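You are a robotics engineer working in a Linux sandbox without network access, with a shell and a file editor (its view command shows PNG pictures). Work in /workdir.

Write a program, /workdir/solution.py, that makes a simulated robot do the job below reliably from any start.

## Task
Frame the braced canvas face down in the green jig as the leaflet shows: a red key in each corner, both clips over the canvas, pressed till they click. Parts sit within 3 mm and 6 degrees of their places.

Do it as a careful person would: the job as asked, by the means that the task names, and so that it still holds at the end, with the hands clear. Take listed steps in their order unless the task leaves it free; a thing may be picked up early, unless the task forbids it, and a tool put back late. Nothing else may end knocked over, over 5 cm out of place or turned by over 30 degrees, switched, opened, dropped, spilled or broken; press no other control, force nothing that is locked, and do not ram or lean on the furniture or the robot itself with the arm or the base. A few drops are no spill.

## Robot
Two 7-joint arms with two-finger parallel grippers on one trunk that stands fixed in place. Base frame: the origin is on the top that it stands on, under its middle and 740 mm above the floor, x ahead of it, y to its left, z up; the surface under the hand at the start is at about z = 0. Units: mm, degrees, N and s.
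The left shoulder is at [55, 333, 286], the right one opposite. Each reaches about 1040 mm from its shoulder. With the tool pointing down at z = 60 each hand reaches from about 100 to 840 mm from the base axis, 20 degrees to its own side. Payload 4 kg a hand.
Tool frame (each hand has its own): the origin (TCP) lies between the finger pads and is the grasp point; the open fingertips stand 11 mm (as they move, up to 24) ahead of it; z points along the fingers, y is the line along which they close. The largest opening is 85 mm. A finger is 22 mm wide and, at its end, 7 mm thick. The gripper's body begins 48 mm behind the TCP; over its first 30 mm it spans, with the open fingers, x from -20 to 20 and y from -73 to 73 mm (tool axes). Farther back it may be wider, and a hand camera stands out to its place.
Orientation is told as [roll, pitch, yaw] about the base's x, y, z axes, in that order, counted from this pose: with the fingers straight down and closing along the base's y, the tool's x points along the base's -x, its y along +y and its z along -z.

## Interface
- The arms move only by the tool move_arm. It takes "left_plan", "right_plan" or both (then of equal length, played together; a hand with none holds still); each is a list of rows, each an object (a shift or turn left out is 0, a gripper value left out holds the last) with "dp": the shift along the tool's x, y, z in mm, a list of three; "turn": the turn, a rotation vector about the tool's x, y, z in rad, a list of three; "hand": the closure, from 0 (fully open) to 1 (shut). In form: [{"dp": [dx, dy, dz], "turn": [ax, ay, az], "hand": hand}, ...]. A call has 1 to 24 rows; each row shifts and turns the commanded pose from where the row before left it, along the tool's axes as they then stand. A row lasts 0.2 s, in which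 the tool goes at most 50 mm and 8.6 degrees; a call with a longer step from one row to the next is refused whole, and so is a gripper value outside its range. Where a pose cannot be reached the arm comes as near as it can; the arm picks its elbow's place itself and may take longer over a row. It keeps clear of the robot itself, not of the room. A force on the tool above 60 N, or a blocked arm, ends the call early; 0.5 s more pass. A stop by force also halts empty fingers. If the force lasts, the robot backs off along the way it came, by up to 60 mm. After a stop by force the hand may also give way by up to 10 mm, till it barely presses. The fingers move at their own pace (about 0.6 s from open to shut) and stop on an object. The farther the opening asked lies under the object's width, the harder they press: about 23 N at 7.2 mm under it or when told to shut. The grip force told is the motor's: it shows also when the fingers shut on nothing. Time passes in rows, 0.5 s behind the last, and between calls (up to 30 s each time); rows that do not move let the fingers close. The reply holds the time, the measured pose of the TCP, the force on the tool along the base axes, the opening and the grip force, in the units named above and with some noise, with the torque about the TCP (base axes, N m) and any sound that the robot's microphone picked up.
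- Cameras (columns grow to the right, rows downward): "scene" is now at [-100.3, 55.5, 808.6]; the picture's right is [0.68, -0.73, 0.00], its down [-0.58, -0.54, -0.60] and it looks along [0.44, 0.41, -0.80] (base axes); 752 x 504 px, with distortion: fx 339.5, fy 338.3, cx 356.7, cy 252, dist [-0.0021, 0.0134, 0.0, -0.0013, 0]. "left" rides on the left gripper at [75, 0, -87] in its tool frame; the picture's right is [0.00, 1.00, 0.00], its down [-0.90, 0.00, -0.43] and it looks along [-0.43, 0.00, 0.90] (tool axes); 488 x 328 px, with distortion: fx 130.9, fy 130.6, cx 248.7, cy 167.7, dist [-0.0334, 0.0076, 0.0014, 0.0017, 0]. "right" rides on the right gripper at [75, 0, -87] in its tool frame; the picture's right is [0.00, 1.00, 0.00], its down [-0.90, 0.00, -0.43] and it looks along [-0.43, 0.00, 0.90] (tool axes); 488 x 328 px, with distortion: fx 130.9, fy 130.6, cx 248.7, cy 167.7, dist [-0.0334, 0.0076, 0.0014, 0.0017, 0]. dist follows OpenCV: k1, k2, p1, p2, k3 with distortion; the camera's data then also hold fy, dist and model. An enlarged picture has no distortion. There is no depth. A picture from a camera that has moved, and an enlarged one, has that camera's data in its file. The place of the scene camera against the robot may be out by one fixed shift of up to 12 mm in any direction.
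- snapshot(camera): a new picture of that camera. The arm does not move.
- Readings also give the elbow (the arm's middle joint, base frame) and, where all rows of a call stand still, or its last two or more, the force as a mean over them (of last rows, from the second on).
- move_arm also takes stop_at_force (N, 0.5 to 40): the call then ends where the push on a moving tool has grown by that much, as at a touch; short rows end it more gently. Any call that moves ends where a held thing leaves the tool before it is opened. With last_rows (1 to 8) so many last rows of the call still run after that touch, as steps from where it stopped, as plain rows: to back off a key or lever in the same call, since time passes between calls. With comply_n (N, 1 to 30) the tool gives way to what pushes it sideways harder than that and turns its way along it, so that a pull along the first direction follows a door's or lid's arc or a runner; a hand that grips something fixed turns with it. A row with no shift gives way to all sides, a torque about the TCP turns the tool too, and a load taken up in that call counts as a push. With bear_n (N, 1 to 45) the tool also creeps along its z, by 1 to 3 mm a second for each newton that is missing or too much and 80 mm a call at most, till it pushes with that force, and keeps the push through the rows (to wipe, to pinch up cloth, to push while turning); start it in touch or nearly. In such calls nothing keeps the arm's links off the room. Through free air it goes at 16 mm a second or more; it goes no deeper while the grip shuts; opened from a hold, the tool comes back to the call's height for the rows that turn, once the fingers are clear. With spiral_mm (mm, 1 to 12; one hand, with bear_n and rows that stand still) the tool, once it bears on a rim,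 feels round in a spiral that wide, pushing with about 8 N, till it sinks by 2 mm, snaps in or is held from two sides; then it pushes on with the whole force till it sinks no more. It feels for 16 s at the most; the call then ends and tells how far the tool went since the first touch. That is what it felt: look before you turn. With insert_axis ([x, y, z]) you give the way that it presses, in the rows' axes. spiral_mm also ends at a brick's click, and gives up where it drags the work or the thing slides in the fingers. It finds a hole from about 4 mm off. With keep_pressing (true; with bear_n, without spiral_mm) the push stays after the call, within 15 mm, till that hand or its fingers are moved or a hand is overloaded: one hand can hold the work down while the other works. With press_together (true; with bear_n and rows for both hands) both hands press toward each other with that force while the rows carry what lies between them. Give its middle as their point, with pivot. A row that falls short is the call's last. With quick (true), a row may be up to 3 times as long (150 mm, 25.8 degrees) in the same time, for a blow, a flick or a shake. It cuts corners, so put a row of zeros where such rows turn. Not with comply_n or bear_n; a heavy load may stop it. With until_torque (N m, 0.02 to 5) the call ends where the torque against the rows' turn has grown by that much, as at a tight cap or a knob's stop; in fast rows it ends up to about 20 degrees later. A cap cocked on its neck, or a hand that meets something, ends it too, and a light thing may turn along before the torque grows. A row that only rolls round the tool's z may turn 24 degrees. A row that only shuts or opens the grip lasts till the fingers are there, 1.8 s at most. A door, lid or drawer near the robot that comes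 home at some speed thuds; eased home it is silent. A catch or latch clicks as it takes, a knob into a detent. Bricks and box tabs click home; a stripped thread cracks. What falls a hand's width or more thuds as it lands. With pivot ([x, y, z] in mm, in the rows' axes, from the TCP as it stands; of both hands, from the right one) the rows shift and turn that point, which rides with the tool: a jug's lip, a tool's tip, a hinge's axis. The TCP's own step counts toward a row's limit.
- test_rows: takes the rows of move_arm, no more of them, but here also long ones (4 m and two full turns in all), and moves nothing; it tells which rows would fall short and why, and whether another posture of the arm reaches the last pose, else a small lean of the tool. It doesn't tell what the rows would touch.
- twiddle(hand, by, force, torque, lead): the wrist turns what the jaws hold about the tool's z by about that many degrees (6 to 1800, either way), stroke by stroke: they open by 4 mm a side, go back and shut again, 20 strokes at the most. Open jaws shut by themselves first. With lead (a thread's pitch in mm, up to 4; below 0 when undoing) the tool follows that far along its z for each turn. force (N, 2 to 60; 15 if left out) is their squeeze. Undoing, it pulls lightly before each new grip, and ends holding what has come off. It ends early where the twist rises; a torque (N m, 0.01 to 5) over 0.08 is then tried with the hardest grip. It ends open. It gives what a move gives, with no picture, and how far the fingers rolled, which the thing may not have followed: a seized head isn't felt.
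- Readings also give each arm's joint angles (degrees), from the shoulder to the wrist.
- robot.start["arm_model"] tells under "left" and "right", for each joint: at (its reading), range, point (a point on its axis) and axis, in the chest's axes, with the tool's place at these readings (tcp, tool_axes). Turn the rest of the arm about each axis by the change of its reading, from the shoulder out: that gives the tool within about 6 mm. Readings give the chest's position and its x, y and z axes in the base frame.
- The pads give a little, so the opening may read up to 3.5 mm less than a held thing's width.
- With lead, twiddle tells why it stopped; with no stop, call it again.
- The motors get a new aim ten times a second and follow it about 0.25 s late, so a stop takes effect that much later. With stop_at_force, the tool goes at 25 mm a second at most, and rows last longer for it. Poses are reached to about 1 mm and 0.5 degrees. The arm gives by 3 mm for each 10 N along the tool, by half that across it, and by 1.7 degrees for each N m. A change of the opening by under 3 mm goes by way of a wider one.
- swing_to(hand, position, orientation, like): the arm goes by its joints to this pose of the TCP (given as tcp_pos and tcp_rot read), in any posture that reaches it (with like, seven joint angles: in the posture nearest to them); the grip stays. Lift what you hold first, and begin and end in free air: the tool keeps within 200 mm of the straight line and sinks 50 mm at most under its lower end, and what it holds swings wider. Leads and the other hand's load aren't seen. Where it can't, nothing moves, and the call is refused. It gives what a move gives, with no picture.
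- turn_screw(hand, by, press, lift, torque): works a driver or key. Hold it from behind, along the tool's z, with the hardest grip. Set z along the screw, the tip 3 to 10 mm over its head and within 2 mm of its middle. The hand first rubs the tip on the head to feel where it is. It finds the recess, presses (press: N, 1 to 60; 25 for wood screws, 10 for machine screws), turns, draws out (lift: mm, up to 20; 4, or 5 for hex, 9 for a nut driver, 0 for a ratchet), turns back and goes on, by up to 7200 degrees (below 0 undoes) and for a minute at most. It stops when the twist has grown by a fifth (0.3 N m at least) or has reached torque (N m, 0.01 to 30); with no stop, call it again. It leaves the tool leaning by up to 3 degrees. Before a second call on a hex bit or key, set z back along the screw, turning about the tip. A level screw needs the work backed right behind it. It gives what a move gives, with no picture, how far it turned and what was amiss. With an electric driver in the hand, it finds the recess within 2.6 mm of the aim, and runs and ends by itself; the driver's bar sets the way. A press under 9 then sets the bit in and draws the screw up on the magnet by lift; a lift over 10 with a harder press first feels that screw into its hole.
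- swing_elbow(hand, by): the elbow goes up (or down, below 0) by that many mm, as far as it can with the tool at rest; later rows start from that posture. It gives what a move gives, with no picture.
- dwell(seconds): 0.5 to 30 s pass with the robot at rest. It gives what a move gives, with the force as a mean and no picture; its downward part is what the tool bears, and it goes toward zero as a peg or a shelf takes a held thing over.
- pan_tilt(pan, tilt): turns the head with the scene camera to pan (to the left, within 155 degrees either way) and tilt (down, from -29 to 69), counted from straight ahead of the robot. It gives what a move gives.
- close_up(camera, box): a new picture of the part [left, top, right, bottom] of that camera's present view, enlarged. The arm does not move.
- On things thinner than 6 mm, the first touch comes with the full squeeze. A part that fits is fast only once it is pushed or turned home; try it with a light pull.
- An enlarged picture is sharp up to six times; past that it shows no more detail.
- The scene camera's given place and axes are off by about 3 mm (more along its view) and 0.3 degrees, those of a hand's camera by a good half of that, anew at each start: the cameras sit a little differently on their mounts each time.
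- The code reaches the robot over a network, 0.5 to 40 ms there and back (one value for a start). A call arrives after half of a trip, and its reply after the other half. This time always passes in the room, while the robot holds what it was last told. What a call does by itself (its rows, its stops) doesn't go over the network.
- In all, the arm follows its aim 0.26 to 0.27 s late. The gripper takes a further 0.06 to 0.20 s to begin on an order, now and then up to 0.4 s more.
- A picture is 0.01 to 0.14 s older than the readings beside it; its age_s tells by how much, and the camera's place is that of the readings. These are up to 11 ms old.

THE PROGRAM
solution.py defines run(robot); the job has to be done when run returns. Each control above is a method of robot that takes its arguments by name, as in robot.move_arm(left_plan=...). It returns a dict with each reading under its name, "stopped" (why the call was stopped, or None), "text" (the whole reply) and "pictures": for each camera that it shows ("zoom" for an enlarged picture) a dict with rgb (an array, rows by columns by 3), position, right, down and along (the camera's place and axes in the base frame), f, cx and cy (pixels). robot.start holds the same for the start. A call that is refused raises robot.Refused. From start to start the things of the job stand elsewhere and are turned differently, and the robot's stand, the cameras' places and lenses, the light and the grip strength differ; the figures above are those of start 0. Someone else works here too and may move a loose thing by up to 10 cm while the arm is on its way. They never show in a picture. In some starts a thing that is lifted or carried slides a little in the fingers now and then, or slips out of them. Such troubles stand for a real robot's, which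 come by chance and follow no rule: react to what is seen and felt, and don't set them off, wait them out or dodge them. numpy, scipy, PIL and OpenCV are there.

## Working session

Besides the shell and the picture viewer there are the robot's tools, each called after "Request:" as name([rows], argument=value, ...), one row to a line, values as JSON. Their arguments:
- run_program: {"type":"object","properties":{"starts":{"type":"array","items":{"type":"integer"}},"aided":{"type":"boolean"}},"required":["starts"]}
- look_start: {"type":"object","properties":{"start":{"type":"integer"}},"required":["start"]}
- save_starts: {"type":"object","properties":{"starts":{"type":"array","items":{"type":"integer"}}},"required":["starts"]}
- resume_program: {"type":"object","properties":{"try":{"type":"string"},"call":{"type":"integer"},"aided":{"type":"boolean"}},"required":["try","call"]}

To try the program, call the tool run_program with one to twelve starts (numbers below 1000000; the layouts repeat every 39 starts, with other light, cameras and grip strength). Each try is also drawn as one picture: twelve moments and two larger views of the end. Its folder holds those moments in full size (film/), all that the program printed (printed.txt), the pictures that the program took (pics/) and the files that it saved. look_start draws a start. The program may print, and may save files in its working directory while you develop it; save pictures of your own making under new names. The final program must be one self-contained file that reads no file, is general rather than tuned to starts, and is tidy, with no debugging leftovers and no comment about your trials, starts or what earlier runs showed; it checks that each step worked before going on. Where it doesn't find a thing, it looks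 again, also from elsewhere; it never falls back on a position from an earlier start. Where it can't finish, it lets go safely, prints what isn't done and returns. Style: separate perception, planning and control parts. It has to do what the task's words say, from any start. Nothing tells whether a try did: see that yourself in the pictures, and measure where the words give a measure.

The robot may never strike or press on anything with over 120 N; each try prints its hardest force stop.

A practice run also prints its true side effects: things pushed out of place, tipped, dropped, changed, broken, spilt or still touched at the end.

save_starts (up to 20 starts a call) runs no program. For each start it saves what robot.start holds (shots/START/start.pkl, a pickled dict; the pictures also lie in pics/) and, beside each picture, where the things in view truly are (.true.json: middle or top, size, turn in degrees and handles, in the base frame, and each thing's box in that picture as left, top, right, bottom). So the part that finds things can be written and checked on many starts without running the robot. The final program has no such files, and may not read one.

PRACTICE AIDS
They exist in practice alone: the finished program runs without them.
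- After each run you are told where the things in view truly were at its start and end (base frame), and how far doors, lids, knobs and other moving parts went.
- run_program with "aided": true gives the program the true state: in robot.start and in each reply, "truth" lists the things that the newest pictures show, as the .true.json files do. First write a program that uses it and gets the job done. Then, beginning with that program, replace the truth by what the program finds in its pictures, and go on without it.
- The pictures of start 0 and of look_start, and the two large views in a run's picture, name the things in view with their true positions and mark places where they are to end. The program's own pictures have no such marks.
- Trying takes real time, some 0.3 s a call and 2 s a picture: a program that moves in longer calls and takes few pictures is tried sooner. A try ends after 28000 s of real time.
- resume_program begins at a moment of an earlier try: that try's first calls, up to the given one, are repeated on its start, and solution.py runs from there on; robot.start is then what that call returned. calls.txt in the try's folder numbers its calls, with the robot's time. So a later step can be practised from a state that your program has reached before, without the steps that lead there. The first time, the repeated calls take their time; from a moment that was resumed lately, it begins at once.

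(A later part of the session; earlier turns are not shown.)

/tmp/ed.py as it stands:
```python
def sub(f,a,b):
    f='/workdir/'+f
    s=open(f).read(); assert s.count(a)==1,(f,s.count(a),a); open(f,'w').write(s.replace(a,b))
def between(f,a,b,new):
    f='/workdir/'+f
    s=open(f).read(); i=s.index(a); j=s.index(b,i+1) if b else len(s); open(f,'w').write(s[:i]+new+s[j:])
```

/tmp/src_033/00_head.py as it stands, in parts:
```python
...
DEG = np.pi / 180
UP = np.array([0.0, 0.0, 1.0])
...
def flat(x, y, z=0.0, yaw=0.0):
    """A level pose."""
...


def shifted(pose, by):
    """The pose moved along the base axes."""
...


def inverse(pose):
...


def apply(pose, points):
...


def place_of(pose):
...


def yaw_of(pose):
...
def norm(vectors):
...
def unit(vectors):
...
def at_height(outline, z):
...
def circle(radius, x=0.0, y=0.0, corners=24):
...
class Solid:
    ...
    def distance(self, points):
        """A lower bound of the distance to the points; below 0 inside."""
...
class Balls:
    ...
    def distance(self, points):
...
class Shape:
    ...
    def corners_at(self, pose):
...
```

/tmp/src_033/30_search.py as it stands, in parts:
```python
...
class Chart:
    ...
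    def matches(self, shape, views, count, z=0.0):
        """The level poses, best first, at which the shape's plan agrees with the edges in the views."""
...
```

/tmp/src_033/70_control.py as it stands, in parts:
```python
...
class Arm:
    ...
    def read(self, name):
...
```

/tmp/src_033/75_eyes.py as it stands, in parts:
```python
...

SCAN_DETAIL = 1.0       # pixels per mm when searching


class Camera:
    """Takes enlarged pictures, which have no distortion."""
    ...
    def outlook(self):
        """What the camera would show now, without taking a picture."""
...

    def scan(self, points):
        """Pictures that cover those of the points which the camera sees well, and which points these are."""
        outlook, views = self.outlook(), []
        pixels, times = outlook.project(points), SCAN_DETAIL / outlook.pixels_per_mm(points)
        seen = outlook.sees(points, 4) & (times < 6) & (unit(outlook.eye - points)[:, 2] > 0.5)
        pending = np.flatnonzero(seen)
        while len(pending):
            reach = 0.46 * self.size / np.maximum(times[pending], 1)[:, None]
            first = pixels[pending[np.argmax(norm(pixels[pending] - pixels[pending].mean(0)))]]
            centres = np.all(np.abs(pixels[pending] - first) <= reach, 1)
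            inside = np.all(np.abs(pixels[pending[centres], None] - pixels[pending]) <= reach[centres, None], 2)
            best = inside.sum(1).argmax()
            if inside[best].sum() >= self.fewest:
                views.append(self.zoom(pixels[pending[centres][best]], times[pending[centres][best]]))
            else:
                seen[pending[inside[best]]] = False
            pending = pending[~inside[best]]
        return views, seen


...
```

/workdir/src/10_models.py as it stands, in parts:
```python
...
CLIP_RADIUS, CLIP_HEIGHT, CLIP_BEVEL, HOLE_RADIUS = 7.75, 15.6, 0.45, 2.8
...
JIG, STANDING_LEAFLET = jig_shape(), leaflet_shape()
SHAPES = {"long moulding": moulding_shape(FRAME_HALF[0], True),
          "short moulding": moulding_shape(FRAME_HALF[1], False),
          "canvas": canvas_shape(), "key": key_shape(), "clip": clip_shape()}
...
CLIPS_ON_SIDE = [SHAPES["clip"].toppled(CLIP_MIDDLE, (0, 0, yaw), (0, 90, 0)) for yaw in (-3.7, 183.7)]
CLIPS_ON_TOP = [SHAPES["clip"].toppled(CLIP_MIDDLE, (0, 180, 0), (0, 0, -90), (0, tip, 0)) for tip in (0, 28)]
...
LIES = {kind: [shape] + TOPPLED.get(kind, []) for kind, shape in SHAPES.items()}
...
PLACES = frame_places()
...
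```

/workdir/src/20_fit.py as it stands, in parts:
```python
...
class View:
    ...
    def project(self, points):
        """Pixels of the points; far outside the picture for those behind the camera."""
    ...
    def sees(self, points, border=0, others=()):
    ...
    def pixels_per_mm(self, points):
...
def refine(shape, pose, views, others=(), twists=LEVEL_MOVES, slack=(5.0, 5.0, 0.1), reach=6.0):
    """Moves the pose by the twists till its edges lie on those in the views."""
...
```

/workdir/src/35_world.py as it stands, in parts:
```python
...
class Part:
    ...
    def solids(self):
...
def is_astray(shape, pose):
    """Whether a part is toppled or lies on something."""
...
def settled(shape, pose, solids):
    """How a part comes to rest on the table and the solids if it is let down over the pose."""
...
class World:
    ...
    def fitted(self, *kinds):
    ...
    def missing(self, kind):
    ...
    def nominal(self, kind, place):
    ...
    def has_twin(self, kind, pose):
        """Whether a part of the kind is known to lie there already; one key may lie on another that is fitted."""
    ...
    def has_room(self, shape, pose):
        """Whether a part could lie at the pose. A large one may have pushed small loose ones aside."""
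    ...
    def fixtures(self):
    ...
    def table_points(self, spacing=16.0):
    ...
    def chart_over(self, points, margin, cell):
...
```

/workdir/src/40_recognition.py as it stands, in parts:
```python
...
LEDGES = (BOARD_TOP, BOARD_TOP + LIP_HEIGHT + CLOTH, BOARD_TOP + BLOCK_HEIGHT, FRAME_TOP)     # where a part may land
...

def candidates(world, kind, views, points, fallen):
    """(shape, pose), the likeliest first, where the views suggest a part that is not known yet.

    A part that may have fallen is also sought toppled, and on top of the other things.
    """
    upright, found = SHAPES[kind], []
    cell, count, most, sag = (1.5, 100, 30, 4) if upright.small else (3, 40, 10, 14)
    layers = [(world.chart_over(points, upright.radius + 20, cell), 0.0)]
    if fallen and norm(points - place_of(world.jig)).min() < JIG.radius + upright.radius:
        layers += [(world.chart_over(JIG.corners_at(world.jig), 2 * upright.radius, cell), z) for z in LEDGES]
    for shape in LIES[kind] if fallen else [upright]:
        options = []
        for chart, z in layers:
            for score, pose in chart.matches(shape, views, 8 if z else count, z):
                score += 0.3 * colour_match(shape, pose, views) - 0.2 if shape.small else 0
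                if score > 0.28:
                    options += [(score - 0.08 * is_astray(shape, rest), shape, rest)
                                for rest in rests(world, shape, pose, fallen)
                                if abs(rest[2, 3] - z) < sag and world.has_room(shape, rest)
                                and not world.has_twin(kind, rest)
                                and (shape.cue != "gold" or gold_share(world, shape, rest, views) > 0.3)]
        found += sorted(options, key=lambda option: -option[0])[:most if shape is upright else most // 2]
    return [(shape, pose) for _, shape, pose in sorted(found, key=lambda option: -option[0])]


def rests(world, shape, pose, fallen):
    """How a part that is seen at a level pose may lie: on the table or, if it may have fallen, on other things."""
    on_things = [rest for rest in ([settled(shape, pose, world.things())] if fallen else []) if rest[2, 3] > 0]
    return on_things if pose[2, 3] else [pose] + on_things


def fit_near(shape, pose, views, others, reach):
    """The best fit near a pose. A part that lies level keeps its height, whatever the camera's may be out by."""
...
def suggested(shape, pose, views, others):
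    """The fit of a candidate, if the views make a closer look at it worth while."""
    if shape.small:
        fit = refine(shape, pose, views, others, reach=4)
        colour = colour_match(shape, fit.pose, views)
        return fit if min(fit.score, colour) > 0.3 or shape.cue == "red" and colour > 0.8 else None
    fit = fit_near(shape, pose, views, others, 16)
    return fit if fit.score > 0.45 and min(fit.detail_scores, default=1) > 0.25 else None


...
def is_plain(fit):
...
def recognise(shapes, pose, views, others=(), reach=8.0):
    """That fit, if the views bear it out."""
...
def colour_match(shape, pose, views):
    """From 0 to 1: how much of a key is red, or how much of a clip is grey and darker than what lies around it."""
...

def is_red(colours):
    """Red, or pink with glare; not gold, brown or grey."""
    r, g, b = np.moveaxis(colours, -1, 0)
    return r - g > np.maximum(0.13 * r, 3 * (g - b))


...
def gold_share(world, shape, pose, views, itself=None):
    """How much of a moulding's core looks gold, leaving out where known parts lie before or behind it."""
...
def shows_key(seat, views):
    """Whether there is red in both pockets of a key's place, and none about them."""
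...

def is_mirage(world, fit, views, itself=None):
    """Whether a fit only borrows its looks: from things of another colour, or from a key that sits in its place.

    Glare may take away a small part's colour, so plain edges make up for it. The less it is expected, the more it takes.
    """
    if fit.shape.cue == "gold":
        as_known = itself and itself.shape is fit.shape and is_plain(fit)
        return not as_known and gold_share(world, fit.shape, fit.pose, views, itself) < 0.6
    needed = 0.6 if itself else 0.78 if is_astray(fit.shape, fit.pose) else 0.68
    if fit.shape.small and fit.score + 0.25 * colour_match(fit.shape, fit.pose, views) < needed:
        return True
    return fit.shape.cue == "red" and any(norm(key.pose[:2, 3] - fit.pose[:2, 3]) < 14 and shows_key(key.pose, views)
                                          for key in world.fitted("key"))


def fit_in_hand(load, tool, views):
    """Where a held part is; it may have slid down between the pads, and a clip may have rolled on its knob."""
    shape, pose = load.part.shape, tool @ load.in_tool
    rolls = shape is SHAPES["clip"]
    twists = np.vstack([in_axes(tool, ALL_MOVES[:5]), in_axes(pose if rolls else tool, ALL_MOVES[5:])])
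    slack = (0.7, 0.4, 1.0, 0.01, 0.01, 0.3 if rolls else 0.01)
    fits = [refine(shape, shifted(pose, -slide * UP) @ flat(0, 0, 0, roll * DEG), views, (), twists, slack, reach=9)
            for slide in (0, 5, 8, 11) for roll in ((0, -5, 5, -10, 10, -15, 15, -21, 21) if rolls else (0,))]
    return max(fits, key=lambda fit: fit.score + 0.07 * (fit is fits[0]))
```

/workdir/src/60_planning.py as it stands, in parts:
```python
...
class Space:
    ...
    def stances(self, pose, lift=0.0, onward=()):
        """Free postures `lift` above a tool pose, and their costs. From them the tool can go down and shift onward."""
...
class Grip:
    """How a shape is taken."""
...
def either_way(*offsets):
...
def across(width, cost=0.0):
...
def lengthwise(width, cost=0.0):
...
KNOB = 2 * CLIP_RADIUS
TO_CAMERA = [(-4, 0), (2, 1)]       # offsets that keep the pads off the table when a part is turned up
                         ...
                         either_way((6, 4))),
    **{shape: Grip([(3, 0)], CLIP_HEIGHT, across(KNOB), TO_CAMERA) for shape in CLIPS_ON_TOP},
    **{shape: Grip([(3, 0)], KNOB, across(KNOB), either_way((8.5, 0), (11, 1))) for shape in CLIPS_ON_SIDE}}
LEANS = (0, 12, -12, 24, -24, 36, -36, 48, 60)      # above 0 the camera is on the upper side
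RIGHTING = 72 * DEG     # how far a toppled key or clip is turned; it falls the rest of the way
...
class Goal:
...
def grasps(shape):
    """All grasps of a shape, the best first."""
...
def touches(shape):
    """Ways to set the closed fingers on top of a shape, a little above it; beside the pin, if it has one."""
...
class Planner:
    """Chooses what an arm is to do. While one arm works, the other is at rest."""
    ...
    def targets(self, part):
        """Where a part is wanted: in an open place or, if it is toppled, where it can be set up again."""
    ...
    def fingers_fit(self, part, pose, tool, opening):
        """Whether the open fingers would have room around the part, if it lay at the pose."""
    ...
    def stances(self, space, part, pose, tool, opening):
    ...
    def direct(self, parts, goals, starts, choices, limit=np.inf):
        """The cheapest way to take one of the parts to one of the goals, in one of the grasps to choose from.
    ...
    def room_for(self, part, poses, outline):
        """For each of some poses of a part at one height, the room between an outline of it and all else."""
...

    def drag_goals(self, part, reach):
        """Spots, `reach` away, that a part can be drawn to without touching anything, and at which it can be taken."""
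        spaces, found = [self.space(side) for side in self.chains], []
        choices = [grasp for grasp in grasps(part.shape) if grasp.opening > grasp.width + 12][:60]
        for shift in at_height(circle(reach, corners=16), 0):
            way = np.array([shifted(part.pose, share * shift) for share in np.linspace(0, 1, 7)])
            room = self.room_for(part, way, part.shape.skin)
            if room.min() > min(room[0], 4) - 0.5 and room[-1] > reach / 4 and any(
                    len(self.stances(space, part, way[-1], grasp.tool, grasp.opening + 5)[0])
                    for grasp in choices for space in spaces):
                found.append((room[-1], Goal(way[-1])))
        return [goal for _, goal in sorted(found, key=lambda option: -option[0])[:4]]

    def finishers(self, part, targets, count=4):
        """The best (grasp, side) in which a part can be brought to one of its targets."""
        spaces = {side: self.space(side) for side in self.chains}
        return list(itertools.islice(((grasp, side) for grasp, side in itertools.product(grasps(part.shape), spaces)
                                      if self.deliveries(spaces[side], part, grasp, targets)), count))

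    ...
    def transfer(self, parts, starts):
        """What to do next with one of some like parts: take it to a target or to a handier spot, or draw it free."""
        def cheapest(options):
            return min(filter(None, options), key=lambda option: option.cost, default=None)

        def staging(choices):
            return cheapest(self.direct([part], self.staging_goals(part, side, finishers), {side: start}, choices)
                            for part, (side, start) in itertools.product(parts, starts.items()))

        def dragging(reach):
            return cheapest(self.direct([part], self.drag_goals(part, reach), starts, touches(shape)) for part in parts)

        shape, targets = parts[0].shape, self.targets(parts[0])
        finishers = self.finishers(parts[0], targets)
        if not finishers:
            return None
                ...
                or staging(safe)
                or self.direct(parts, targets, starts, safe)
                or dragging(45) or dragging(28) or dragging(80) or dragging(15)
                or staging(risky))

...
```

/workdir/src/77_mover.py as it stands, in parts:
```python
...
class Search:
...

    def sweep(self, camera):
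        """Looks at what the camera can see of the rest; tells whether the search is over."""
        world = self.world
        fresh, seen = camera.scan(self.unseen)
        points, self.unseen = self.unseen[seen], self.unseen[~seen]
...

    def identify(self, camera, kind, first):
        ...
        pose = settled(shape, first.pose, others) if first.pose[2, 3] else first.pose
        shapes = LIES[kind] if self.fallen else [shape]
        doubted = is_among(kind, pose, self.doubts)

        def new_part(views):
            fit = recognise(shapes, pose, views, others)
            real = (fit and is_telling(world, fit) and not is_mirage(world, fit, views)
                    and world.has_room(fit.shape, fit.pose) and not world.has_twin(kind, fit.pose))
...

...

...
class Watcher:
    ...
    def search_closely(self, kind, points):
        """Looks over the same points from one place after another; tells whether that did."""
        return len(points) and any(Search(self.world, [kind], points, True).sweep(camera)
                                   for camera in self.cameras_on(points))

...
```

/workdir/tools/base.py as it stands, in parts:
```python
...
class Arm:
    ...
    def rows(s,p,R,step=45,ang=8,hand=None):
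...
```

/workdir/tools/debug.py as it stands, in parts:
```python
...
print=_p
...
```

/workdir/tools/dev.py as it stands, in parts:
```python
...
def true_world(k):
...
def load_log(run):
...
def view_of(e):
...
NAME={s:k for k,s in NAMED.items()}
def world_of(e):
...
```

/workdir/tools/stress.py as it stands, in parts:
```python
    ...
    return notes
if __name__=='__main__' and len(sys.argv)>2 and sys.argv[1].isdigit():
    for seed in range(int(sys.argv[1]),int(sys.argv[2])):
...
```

```bash
cd /workdir; python3 - <<'EOF'
exec(open('/tmp/ed.py').read())
sub('src/40_recognition.py','''        fit = refine(shape, pose, views, others, reach=4)
        colour = colour_match(shape, fit.pose, views)
        return fit if min(fit.score, colour) > 0.3 or shape.cue == "red" and colour > 0.8 else None
''','''        fit = refine(shape, pose, views, others, reach=4)
        red = shape.cue == "red" and colour_match(shape, fit.pose, views) > 0.8
        return fit if red or evidence(fit, views) > 0.42 else None
''')
sub('src/40_recognition.py','''def is_red(colours):''','''def evidence(fit, views):
    """How much speaks for a small part. Glare may take away its colour, so plain edges make up for that."""
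    return (fit.whole_score + fit.crosswise_score) / 2 + 0.25 * colour_match(fit.shape, fit.pose, views)


def is_red(colours):''')
between('src/40_recognition.py','def is_mirage(','def fit_in_hand','''def is_mirage(world, fit, views, itself=None):
    """Whether a fit only borrows its looks: from other things, or from a key that sits in its place.

    The less a part is expected, the more it takes to believe in it.
    """
    shape, pose = fit.shape, fit.pose
    if shape.cue == "gold":
        as_known = itself and itself.shape is shape and is_plain(fit)
        return not as_known and gold_share(world, shape, pose, views, itself) < 0.6
    if shape.small and (fit.score + 0.25 * colour_match(shape, pose, views) < 0.6 if itself
                        else evidence(fit, views) < (0.66 if is_astray(shape, pose) else 0.57)):
        return True
    return shape.cue == "red" and any(norm(key.pose[:2, 3] - pose[:2, 3]) < 14 and shows_key(key.pose, views)
                                      for key in world.fitted("key"))


''')
EOF
cat > tools/scans.py <<'EOF'
# scans.py run... : rank of the true fallen part among the suggestions of each logged scan
exec(open('/workdir/tools/dev.py').read())
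def things(e):
    t=e['truth'] or []
    return t.get('things',[]) if isinstance(t,dict) else t
for run in sys.argv[1:]:
    L=load_log(run)['log']; txt=open('/workdir/runs/%s/trace.txt'%run).read()
    used=set(int(x) for m in re.finditer(r'(?:rec|inhand|frame|seen|mount).*\[([\d, ]+)\]\s*$',txt,re.M) for x in m.group(1).split(','))
    drops=[(m.group(1),np.array(m.group(2).split(),float),int(m.group(3))) for m in re.finditer(r'DROP (\w+) \[(.*)\] (\d+)',txt)]
    for kind,at,i0 in drops:
        if kind!='clip': continue
        i=i0; n=0
        while i<len(L) and n<4 and not L[i]['load'] and (i==i0 or not any(d[2]==i for d in drops)):
            w=world_of(L[i])
            if not w.missing(kind): break
            g=[]
            while i<len(L) and i not in used and (not g or np.allclose(L[i]['pose'],L[g[0]]['pose'],atol=0.3)): g.append(i); i+=1
            if not g: i+=1; continue
            n+=1; views=[view_of(L[j]) for j in g]; t=time.time()
            pts=w.table_points(); pts=pts[norm(pts[:,:2]-at[:2])<110]
            T=[np.array(t_['centre']) for j in g for t_ in things(L[j]) if kind in t_['name'] and norm(np.array(t_['centre'][:2])-at[:2])<140 and not any(k==kind and pl is not None and norm(P[:2,3]-t_['centre'][:2])<16 for k,P,pl in L[j]['parts'])]
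            C=candidates(w,kind,views,pts,True); t1=time.time()-t; rows=[]
            for r,(sh,P) in enumerate(C):
                f=refine(sh,P,views,w.things(near=place_of(P),within=70),reach=4); c=apply(f.pose,sh.solids[0].corners.mean(0)*0.35+sh.solids[1].corners.mean(0)*0.65)
                rows.append((evidence(f,views),r,any(norm(c[:2]-p[:2])<14 for p in T),NAME[sh]))
            rows.sort(reverse=True); tr=[(k,'%.2f'%x[0],x[1],x[3]) for k,x in enumerate(rows) if x[2]][:1]
            print(run[-3:],g,L[g[0]]['cam'][0],'in view' if T else 'unseen',tr,'false',['%.2f'%x[0] for x in rows if not x[2]][:6:2],'n',len(C),'%.0f+%.0fs'%(t1,time.time()-t-t1),flush=True)
EOF
(timeout 560 python3 tools/scans.py 033_start196 033_start199 >/tmp/o1 2>&1 & timeout 560 python3 tools/scans.py 033_start202 033_start205 033_start208 >/tmp/o2 2>&1; wait); cat /tmp/o1 /tmp/o2
```

```text
196 [131] r in view [(9, '0.29', 6, 'clip1')] false ['0.48', '0.40', '0.35'] n 38 1+0s
196 [139] l in view [(0, '0.54', 2, 'clip1')] false ['0.39', '0.31', '0.15'] n 24 1+0s
196 [149] l in view [(0, '0.40', 3, 'clip')] false ['0.33', '0.32', '0.28'] n 33 3+0s
196 [151] l in view [] false ['0.47', '0.44', '0.42'] n 32 3+0s
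196 [156] l in view [] false ['0.41', '0.34', '0.33'] n 40 3+0s
196 [160, 161] s in view [] false ['0.42', '0.28', '0.26'] n 32 4+0s
196 [254] r in view [(6, '0.30', 9, 'clip1')] false ['0.44', '0.40', '0.37'] n 32 3+0s
196 [257] r in view [(0, '0.65', 1, 'clip')] false ['0.42', '0.42', '0.37'] n 38 3+0s
199 [128] l in view [] false ['0.40', '0.31', '0.28'] n 22 3+0s
199 [129] l in view [] false ['0.44', '0.35', '0.33'] n 27 3+0s
199 [134] l in view [] false ['0.40', '0.33', '0.29'] n 30 3+0s
199 [136, 137] s in view [(0, '0.52', 29, 'clip3')] false ['0.38', '0.31', '0.31'] n 34 4+0s
199 [156] l in view [] false ['0.43', '0.39', '0.26'] n 34 3+0s
199 [159] l in view [(0, '0.75', 1, 'clip')] false ['0.39', '0.38', '0.36'] n 34 4+0s
199 [163] l in view [(0, '0.62', 12, 'clip')] false ['0.42', '0.39', '0.37'] n 36 3+0s
199 [170] r in view [(6, '0.37', 29, 'clip3')] false ['0.45', '0.43', '0.37'] n 33 3+0s
199 [176] r in view [(1, '0.38', 15, 'clip')] false ['0.44', '0.36', '0.30'] n 38 3+0s
199 [181] r in view [] false ['0.47', '0.39', '0.37'] n 34 3+0s
199 [190] r in view [] false ['0.45', '0.43', '0.43'] n 35 3+0s
199 [197] r in view [(0, '0.62', 3, 'clip')] false ['0.46', '0.32', '0.31'] n 39 3+0s
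202 [139] r in view [(0, '0.51', 0, 'clip2')] false ['0.30', '0.29', '0.20'] n 27 1+0s
202 [149] l in view [(0, '0.53', 13, 'clip')] false ['0.34', '0.27', '0.22'] n 37 1+0s
202 [152] l in view [] false ['0.37', '0.36', '0.34'] n 33 1+0s
202 [153] l in view [(0, '0.54', 12, 'clip')] false ['0.37', '0.27', '0.25'] n 40 1+0s
202 [156, 157] s in view [(0, '0.40', 0, 'clip1')] false ['0.33', '0.23', '0.17'] n 34 1+0s
202 [243] r in view [(0, '0.68', 0, 'clip')] false ['0.37', '0.28', '0.28'] n 28 3+0s
202 [246] r in view [(0, '0.47', 22, 'clip')] false ['0.35', '0.24', '0.20'] n 29 3+0s
205 [174] l in view [(0, '0.49', 3, 'clip')] false [] n 10 1+0s
205 [178] l in view [(2, '0.46', 29, 'clip3')] false ['0.50', '0.40', '0.26'] n 30 4+0s
205 [186] r in view [(3, '0.35', 32, 'clip3')] false ['0.52', '0.37', '0.29'] n 33 3+0s
205 [190] r in view [(0, '0.49', 4, 'clip')] false ['0.41', '0.30', '0.26'] n 32 3+0s
205 [192] r in view [(0, '0.59', 8, 'clip')] false ['0.45', '0.38', '0.34'] n 35 3+0s
205 [195] r in view [(0, '0.68', 4, 'clip')] false ['0.39', '0.39', '0.37'] n 35 3+0s
208 [137] l in view [(0, '0.78', 2, 'clip')] false ['0.41', '0.38', '0.28'] n 36 3+0s
208 [141] l in view [(2, '0.27', 29, 'clip3')] false ['0.35', '0.25', '0.25'] n 30 4+0s
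208 [146] l in view [(0, '0.76', 6, 'clip')] false ['0.45', '0.40', '0.30'] n 36 3+0s
208 [149, 150] s in view [(0, '0.53', 6, 'clip')] false ['0.36', '0.32', '0.28'] n 34 5+1s
208 [154] l in view [(0, '0.67', 21, 'clip')] false ['0.44', '0.34', '0.31'] n 25 3+0s
208 [161] l in view [(0, '0.73', 4, 'clip')] false ['0.39', '0.38', '0.36'] n 37 4+0s
208 [164] l in view [(1, '0.45', 13, 'clip')] false ['0.48', '0.37', '0.30'] n 25 3+0s
208 [167] l in view [(0, '0.46', 5, 'clip')] false ['0.43', '0.39', '0.36'] n 31 3+0s
```

```bash
cd /workdir; python3 tools/show.py 3 1 033_start196:151,156,160 033_start199:128,129,134,181,190 033_start208:141
```

```text
(no output)
```

View /workdir/view/a.png

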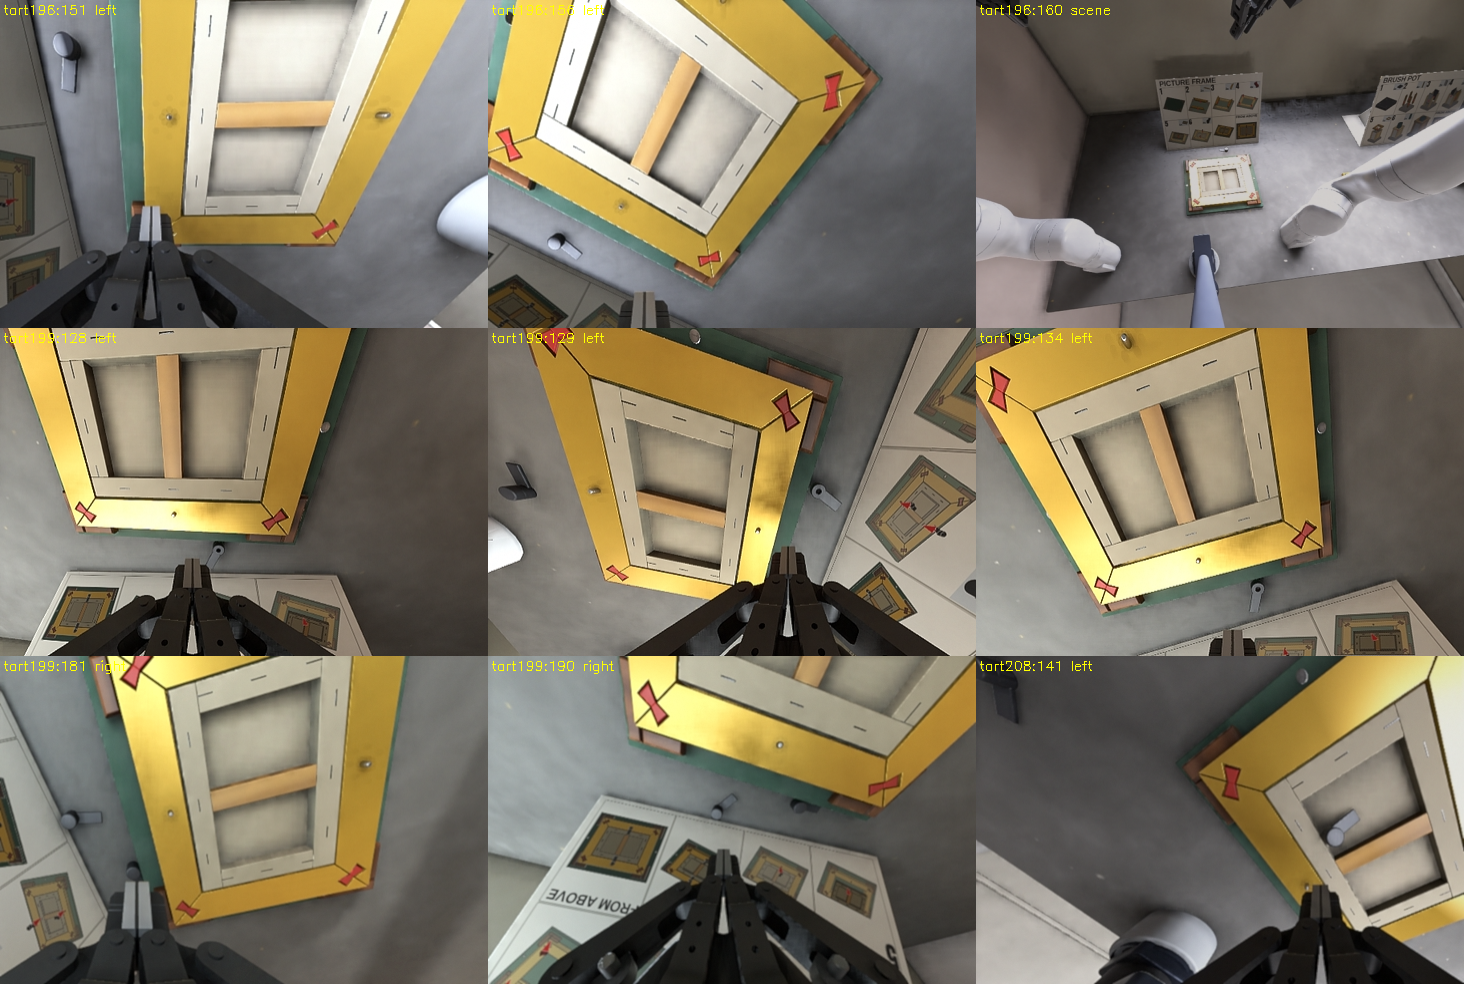

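```bash
cd /workdir; python3 - <<'EOF'
exec(open('/tmp/ed.py').read())
between('src/40_recognition.py','def candidates(','def rests(','''def candidates(world, kind, views, points, fallen):
    """(shape, pose), the likeliest first, where the views suggest a part that is not known yet.

    A part that may have fallen is also sought toppled, and on top of the other things.
    """
    upright, found = SHAPES[kind], []
    cell, count, most, sag = (1.5, 100, 30, 4) if upright.small else (3, 40, 10, 14)
    layers = [(world.chart_over(points, upright.radius + 20, cell), 0.0)]
    if fallen and norm(points - place_of(world.jig)).min() < JIG.radius + upright.radius:
        layers += [(world.chart_over(JIG.corners_at(world.jig), 2 * upright.radius, cell), z) for z in LEDGES]
    for shape in LIES[kind] if fallen else [upright]:
        options = []
        for chart, z in layers:
            for score, pose in chart.matches(shape, views, count // 5 if z else count, z):
                for rest in rests(world, shape, pose, fallen) if score > (0.18 if shape.small else 0.28) else ():
                    if abs(rest[2, 3] - z) < sag and world.has_room(shape, rest) and not world.has_twin(kind, rest):
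                        options += rated(world, shape, rest, views, score)
        found += sorted(options, key=lambda option: -option[0])[:most if shape is upright else most // 2]
    return [(shape, pose) for _, shape, pose in sorted(found, key=lambda option: -option[0])]


def rated(world, shape, pose, views, score):
    """A list with (rating, shape, pose) for a match in a chart, or an empty one if it has the wrong colour."""
    if shape.small:
        fit = refine(shape, pose, views, world.things(near=place_of(pose), within=shape.radius + 40), reach=4)
        return [(evidence(fit, views), shape, fit.pose)]
    if shape.cue == "gold" and gold_share(world, shape, pose, views) < 0.3:
        return []
    return [(score - 0.08 * is_astray(shape, pose), shape, pose)]


''')
sub('src/75_eyes.py','''SCAN_DETAIL = 1.0       # pixels per mm when searching


''','')
sub('src/75_eyes.py','''    def scan(self, points):
        """Pictures that cover those of the points which the camera sees well, and which points these are."""''','''    def scan(self, points, detail):
        """Pictures, with so many pixels per mm, of those of the points which the camera sees well, and which these are."""''')
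sub('src/75_eyes.py','''        pixels, times = outlook.project(points), SCAN_DETAIL / outlook.pixels_per_mm(points)
        seen = outlook.sees(points, 4) & (times < 6) & (unit(outlook.eye - points)[:, 2] > 0.5)
''','''        pixels, scale = outlook.project(points), outlook.pixels_per_mm(points)
        times = np.minimum(detail / scale, 6)
        seen = outlook.sees(points, 4) & (6 * scale > 1) & (unit(outlook.eye - points)[:, 2] > 0.5)
''')
sub('src/77_mover.py','''    def sweep(self, camera):''','''    def sweep(self, camera, detail=1.0):''')
sub('src/77_mover.py','camera.scan(self.unseen)','camera.scan(self.unseen, detail)')
sub('src/77_mover.py','''points, True).sweep(camera)
''','''points, True).sweep(camera, 1.8)
''')
sub('src/77_mover.py','''            fit = recognise(shapes, pose, views, others)
''','''            fit = recognise(shapes, pose, views, others, 0.7 * shape.radius if shape.small and self.fallen else 8)
''')
sub('src/77_mover.py','''        shapes = LIES[kind] if self.fallen else [shape]
''','''        shapes = sorted(LIES[kind], key=lambda other: other is not shape) if self.fallen else [shape]
''')
EOF
sed -n '/^def suggested/,/^def is_sound/p' src/40_recognition.py
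(timeout 560 python3 tools/scans.py 033_start196 033_start199 >/tmp/o1 2>&1 & timeout 560 python3 tools/scans.py 033_start202 033_start205 033_start208 >/tmp/o2 2>&1; wait); cat /tmp/o1 /tmp/o2 | grep -v "\[(0, '0.[5-9]"
```

```text
def suggested(shape, pose, views, others):
    """The fit of a candidate, if the views make a closer look at it worth while."""
    if shape.small:
        fit = refine(shape, pose, views, others, reach=4)
        red = shape.cue == "red" and colour_match(shape, fit.pose, views) > 0.8
        return fit if red or evidence(fit, views) > 0.42 else None
    fit = fit_near(shape, pose, views, others, 16)
    return fit if fit.score > 0.45 and min(fit.detail_scores, default=1) > 0.25 else None


def is_sound(fit):
196 [131] r in view [(10, '0.28', 13, 'clip1')] false ['0.49', '0.40', '0.34'] n 72 2+1s
196 [149] l in view [(0, '0.39', 0, 'clip')] false ['0.33', '0.32', '0.28'] n 73 6+1s
196 [156] l in view [(0, '0.45', 0, 'clip')] false ['0.41', '0.34', '0.33'] n 82 6+1s
196 [160, 161] s in view [(3, '0.31', 3, 'clip')] false ['0.41', '0.31', '0.29'] n 77 8+1s
199 [128] l in view [(13, '0.27', 15, 'clip3')] false ['0.40', '0.35', '0.31'] n 72 6+1s
199 [129] l in view [(0, '0.47', 0, 'clip3')] false ['0.43', '0.43', '0.36'] n 63 6+1s
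199 [134] l in view [(0, '0.42', 0, 'clip3')] false ['0.40', '0.39', '0.35'] n 76 7+1s
199 [156] l in view [] false ['0.42', '0.41', '0.36'] n 80 7+1s
199 [170] r in view [(4, '0.41', 5, 'clip')] false ['0.45', '0.43', '0.41'] n 65 6+1s
199 [176] r in view [(3, '0.38', 3, 'clip')] false ['0.43', '0.38', '0.36'] n 79 6+1s
199 [190] r in view [(15, '0.39', 14, 'clip')] false ['0.47', '0.44', '0.43'] n 76 7+1s
202 [139] r in view [(0, '0.49', 1, 'clip')] false ['0.31', '0.30', '0.27'] n 59 2+0s
202 [156, 157] s in view [(0, '0.40', 0, 'clip1')] false ['0.28', '0.24', '0.23'] n 78 3+1s
202 [246] r in view [(0, '0.47', 0, 'clip')] false ['0.33', '0.30', '0.25'] n 65 6+1s
205 [174] l in view [(0, '0.49', 0, 'clip')] false ['0.34', '0.24', '0.16'] n 35 1+0s
205 [178] l in view [(2, '0.46', 2, 'clip3')] false ['0.50', '0.40', '0.40'] n 74 8+1s
205 [186] r in view [(1, '0.40', 8, 'clip3')] false ['0.52', '0.39', '0.38'] n 68 7+1s
205 [190] r in view [(0, '0.49', 0, 'clip')] false ['0.42', '0.40', '0.37'] n 72 7+1s
208 [164] l in view [(1, '0.44', 1, 'clip')] false ['0.48', '0.43', '0.35'] n 68 6+1s
208 [167] l in view [(0, '0.46', 0, 'clip')] false ['0.43', '0.40', '0.39'] n 71 7+1s
```

```bash
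cd /workdir; sed -i 's/evidence(fit, views) > 0.42/evidence(fit, views) > 0.38/' src/40_recognition.py; cat > tools/landings.py <<'EOF'
# landings.py kind from to : random landings on and about the frame; follow the plans till the part is in its place
exec(open('/workdir/tools/dev.py').read())
kind=sys.argv[1]
def landing(seed):
    r=np.random.default_rng(seed); k=int(r.integers(20)); w,C,q=true_world(k)
    done=list(PLACES)[:list(PLACES).index(kind)]
    w.parts=[p for p in w.parts if p.kind not in done+[kind]]+[Part(kk,SHAPES[kk],w.nominal(kk,i),i,False) for kk in done for i in range(len(PLACES[kk]))]
    last=int(r.integers(len(PLACES[kind])))
    w.parts+=[Part(kind,SHAPES[kind],w.nominal(kind,i),i,False) for i in range(len(PLACES[kind])) if i!=last]
    while True:
        sh=LIES[kind][r.choice(len(LIES[kind]),p=[.35,.2,.2,.15,.1] if kind=='clip' else [.4,.35,.25])]
        P=settled(sh,w.jig@flat(r.uniform(-180,180),r.uniform(-150,190),0,r.uniform(0,7)),w.things())
        if w.has_room(sh,P) and P[2,2]>np.cos((25 if not w.parts[0:0] and sh is SHAPES[kind] else 4)*DEG) and min(b.distance(apply(P,sh.skin)).min() for b in w.things()+w.fixtures())>-0.6: break
    part=Part(kind,sh,P,None,False); w.parts.append(part)
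    return k,w,C,part,r
if __name__=='__main__' and len(sys.argv)>3:
  for seed in ([int(x) for x in sys.argv[3:]] if sys.argv[2]=='list' else range(int(sys.argv[2]),int(sys.argv[3]))):
    k,w,C,part,r=landing(seed); pl=Planner(w,C); starts={s:(pl.rest(s),0) for s in C}; loc=inverse(w.jig)@part.pose; t=time.time(); steps=[]; name=NAME[part.shape]; ok=False
    for _ in range(6):
        tr=pl.transfer([part],starts)
        if tr is None: steps.append('NONE'); break
        if not tr.grasp.width:
            steps.append('drag%.0f'%norm(place_of(tr.goal.pose)-place_of(part.pose))); part.pose=settled(part.shape,tr.goal.pose,w.things(part)); part.wear+=.3
        elif tr.goal.place is not None: ok=True; break
        else: steps.append('take%.0f'%tr.grasp.cost); ok=True; break
    print(seed,'ok  ' if ok else 'FAIL','lay',k,name,'(%.0f %.0f %.0f|%.0f t%.0f)'%(*loc[:3,3],yaw_of(loc)/DEG,np.arccos(min(1,loc[2,2]))/DEG),steps,'%.0fs'%(time.time()-t),flush=True)
EOF
(timeout 570 python3 tools/landings.py clip 0 60 >/tmp/o1 2>&1 & timeout 570 python3 tools/landings.py clip 100 160 >/tmp/o2 2>&1; wait); cat /tmp/o1 /tmp/o2 | grep -c ok; cat /tmp/o1 /tmp/o2 | grep -v " ok "
```

```text
112
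8 FAIL lay 14 clip1 (-22 -23 20|43 t0) ['NONE'] 8s
24 FAIL lay 7 clip1 (27 22 20|-134 t0) ['NONE'] 12s
48 FAIL lay 2 clip3 (32 30 20|-50 t0) ['NONE'] 4s
113 FAIL lay 5 clip2 (-4 59 36|115 t0) ['drag45', 'NONE'] 18s
128 FAIL lay 14 clip1 (-24 -13 20|32 t0) ['NONE'] 10s
132 FAIL lay 17 clip3 (88 150 0|-25 t0) ['NONE'] 6s
138 FAIL lay 12 clip3 (22 169 0|-14 t0) ['NONE'] 7s
146 FAIL lay 17 clip1 (-27 -35 20|3 t0) ['NONE'] 14s
```

```bash
cd /workdir; python3 - <<'EOF'
exec(open('/tmp/ed.py').read())
between('src/60_planning.py','    **{shape: Grip([(3, 0)], CLIP_HEIGHT, across(KNOB), TO_CAMERA)','LEANS = (','''    **{shape: Grip([(3, 0), (9.5, 2)], CLIP_HEIGHT, across(KNOB), TO_CAMERA) for shape in CLIPS_ON_TOP},
    **{shape: Grip([(3, 0), (5.5, 2)], KNOB, across(KNOB) + lengthwise(CLIP_HEIGHT, 2), either_way((8.5, 0), (11, 1)))
       for shape in CLIPS_ON_SIDE}}
''')
between('src/60_planning.py','    def drag_goals(','    def finishers(','''    def drag_goals(self, part, reach, play):
        """Spots, `reach` away, to which a part can be drawn untouched, and where the fingers have `play` around it."""
        spaces, found = [self.space(side) for side in self.chains], []
        choices = [grasp for grasp in grasps(part.shape) if grasp.opening < grasp.width + 12][:80]
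        for shift in at_height(circle(reach, corners=16), 0):
            way = np.array([shifted(part.pose, share * shift) for share in np.linspace(0, 1, 5 + reach // 10)])
            room = self.room_for(part, way, part.shape.skin)
            if room.min() > min(room[0], 4) - 0.5 and room[-1] > min(reach / 4, play) and any(
                    len(self.stances(space, part, way[-1], grasp.tool, grasp.width + play)[0])
                    for grasp in choices for space in spaces):
                found.append((room[-1], Goal(way[-1])))
        return [goal for _, goal in sorted(found, key=lambda option: -option[0])[:4]]

''')
sub('src/60_planning.py','''        def dragging(reach):
            return cheapest(self.direct([part], self.drag_goals(part, reach), starts, touches(shape)) for part in parts)
''','''        def dragging(play):
            options = (cheapest(self.direct([part], self.drag_goals(part, reach, play), starts, touches(shape))
                                for part in parts) for reach in (45, 28, 80, 15, 160))
            return next(filter(None, options), None)
''')
sub('src/60_planning.py','or dragging(45) or dragging(28) or dragging(80) or dragging(15)','or dragging(23) or dragging(10)')
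EOF
(timeout 570 python3 tools/landings.py clip list 8 24 48 113 >/tmp/o1 2>&1 & timeout 570 python3 tools/landings.py clip list 128 132 138 146 >/tmp/o2 2>&1; wait); cat /tmp/o1 /tmp/o2
```

```text
8 ok   lay 14 clip1 (-22 -23 20|43 t0) ['take11'] 7s
24 ok   lay 7 clip1 (27 22 20|-134 t0) ['take6'] 12s
48 ok   lay 2 clip3 (32 30 20|-50 t0) ['drag28', 'take3'] 7s
113 ok   lay 5 clip2 (-4 59 36|115 t0) ['take3'] 8s
128 FAIL lay 14 clip1 (-24 -13 20|32 t0) ['NONE'] 20s
132 ok   lay 17 clip3 (88 150 0|-25 t0) ['drag28', 'take3'] 8s
138 ok   lay 12 clip3 (22 169 0|-14 t0) ['drag45', 'take2'] 6s
146 ok   lay 17 clip1 (-27 -35 20|3 t0) ['drag28', 'take2'] 37s
```

```bash
cd /workdir; cat > /tmp/t5.py <<'EOF'
import sys; sys.argv=['x','clip']
exec(open('/workdir/tools/landings.py').read())
k,w,C,part,r=landing(128); pl=Planner(w,C); starts={s:(pl.rest(s),0) for s in C}
print(w.jig[:2,3],place_of(part.pose), len(pl.finishers(part,pl.targets(part))))
for reach in (15,28):
    print(reach,[place_of(inverse(w.jig)@g.pose) for g in pl.drag_goals(part,reach,10)])
    for shift in at_height(circle(reach, corners=16), 0):
        way = np.array([shifted(part.pose, share * shift) for share in np.linspace(0, 1, 6)])
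        room=pl.room_for(part, way, part.shape.skin)
        if room.min()>0: print(place_of(inverse(w.jig)@way[-1]),room[[0,-1]],sum(pl.fingers_fit(part,way[-1],g.tool,g.width+10) for g in grasps(part.shape)[:200:2]))
EOF
timeout 300 python3 /tmp/t5.py
```

```text
[295. 400.] [282.34 423.92  19.5 ] 4
15 []
[-23.92   2.34  19.5 ] [4.54 4.54] 1
[-29.66   1.2   19.5 ] [ 4.54 10.28] 1
[-34.52  -2.06  19.5 ] [ 4.54 11.76] 1
[-37.77  -6.92  19.5 ] [4.54 8.51] 0
[-38.92 -12.66  19.5 ] [4.54 7.37] 0
[-37.77 -18.4   19.5 ] [4.54 8.51] 0
[-34.52 -23.27  19.5 ] [4.54 9.54] 0
[-29.66 -26.52  19.5 ] [4.54 6.29] 0
[-23.92 -27.66  19.5 ] [4.54 4.54] 0
28 []
[-23.92  15.34  19.5 ] [4.54 4.54] 1
[-34.63  13.21  19.5 ] [4.54 7.32] 1
[-43.71   7.14  19.5 ] [4.54 2.57] 28
[-43.71 -32.46  19.5 ] [4.54 0.35] 0
```

```bash
cd /workdir; python3 - <<'EOF'
exec(open('/tmp/ed.py').read())
sub('src/60_planning.py','''        spaces, found = [self.space(side) for side in self.chains], []
        choices = [grasp for grasp in grasps(part.shape) if grasp.opening < grasp.width + 12][:80]
''','''        spaces, spare, found = [self.space(side) for side in self.chains], min(reach / 4, play - 8), []
        choices = [grasp for grasp in grasps(part.shape) if grasp.opening < grasp.width + 12][:80]
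''')
sub('src/60_planning.py','room.min() > min(room[0], 4) - 0.5 and room[-1] > min(reach / 4, play) and any(','room.min() > min(room[0], spare, 4) - 0.5 and room[-1] > spare and any(')
sub('tools/landings.py','''        if w.has_room(sh,P) and''','''        if seed>=1000:      # slide on till it touches something
            d=at_height(circle(1,corners=60),0)[r.integers(60)]; B=w.things()+w.fixtures()
            for _ in range(40):
                Q=shifted(P,1.0*d)
                if min(b.distance(apply(Q,sh.skin)+0.8*UP).min() for b in B)<0.2: break
                P=Q
            P=settled(sh,P,w.things())
        if w.has_room(sh,P) and''')
EOF
(timeout 580 python3 tools/landings.py clip 1000 1070 >/tmp/o1 2>&1 & timeout 580 python3 tools/landings.py key 1100 1190 >/tmp/o2 2>&1; wait); grep -c " ok " /tmp/o1 /tmp/o2; cat /tmp/o1 /tmp/o2 | grep -v " ok "; grep -c drag /tmp/o1 /tmp/o2
```

```text
/tmp/o1:70
/tmp/o2:88
1116 FAIL lay 4 key1 (3 176 0|-63 t0) ['NONE'] 30s
1125 FAIL lay 11 key (76 149 0|34 t0) ['NONE'] 13s
/tmp/o1:9
/tmp/o2:27
```

```bash
cd /workdir; ls; wc -l src/*.py; cat tools/build.sh; ls tools; ls runs | tail -8
```

```text
pics
runs
shots
solution.py
src
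start0
tools
view
   294 src/00_head.py
   222 src/10_models.py
   317 src/20_fit.py
    89 src/30_search.py
   171 src/35_world.py
   240 src/40_recognition.py
   142 src/50_kinematics.py
   552 src/60_planning.py
   155 src/70_control.py
   118 src/75_eyes.py
   345 src/77_mover.py
   356 src/80_job.py
  3001 total
#!/bin/bash
# usage: build.sh [final | "python prelude" [hookfile]]
cd /workdir
if [ "$1" = final ]; then cat src/*.py > solution.py; else (cat src/*.py; echo "$1"; cat tools/debug.py; [ -n "$2" ] && cat "$2") > solution.py; fi
python3 -c "import ast;ast.parse(open('solution.py').read())" && python3 -m pyflakes solution.py 2>/dev/null | head
base.py
brief.sh
build.sh
debug.py
dev.py
ex1.py
ex2.py
hook_drop.py
hook_roll.py
jigs.pkl
kin.py
landings.py
logmont.py
mech.py
mech_run.py
mont.py
plan_all.py
recs.py
scans.py
show.py
showrec.py
stress.py
tr.sh
vis.py
032_start198
032_start42
032_start81
033_start196
033_start199
033_start202
033_start205
033_start208
```

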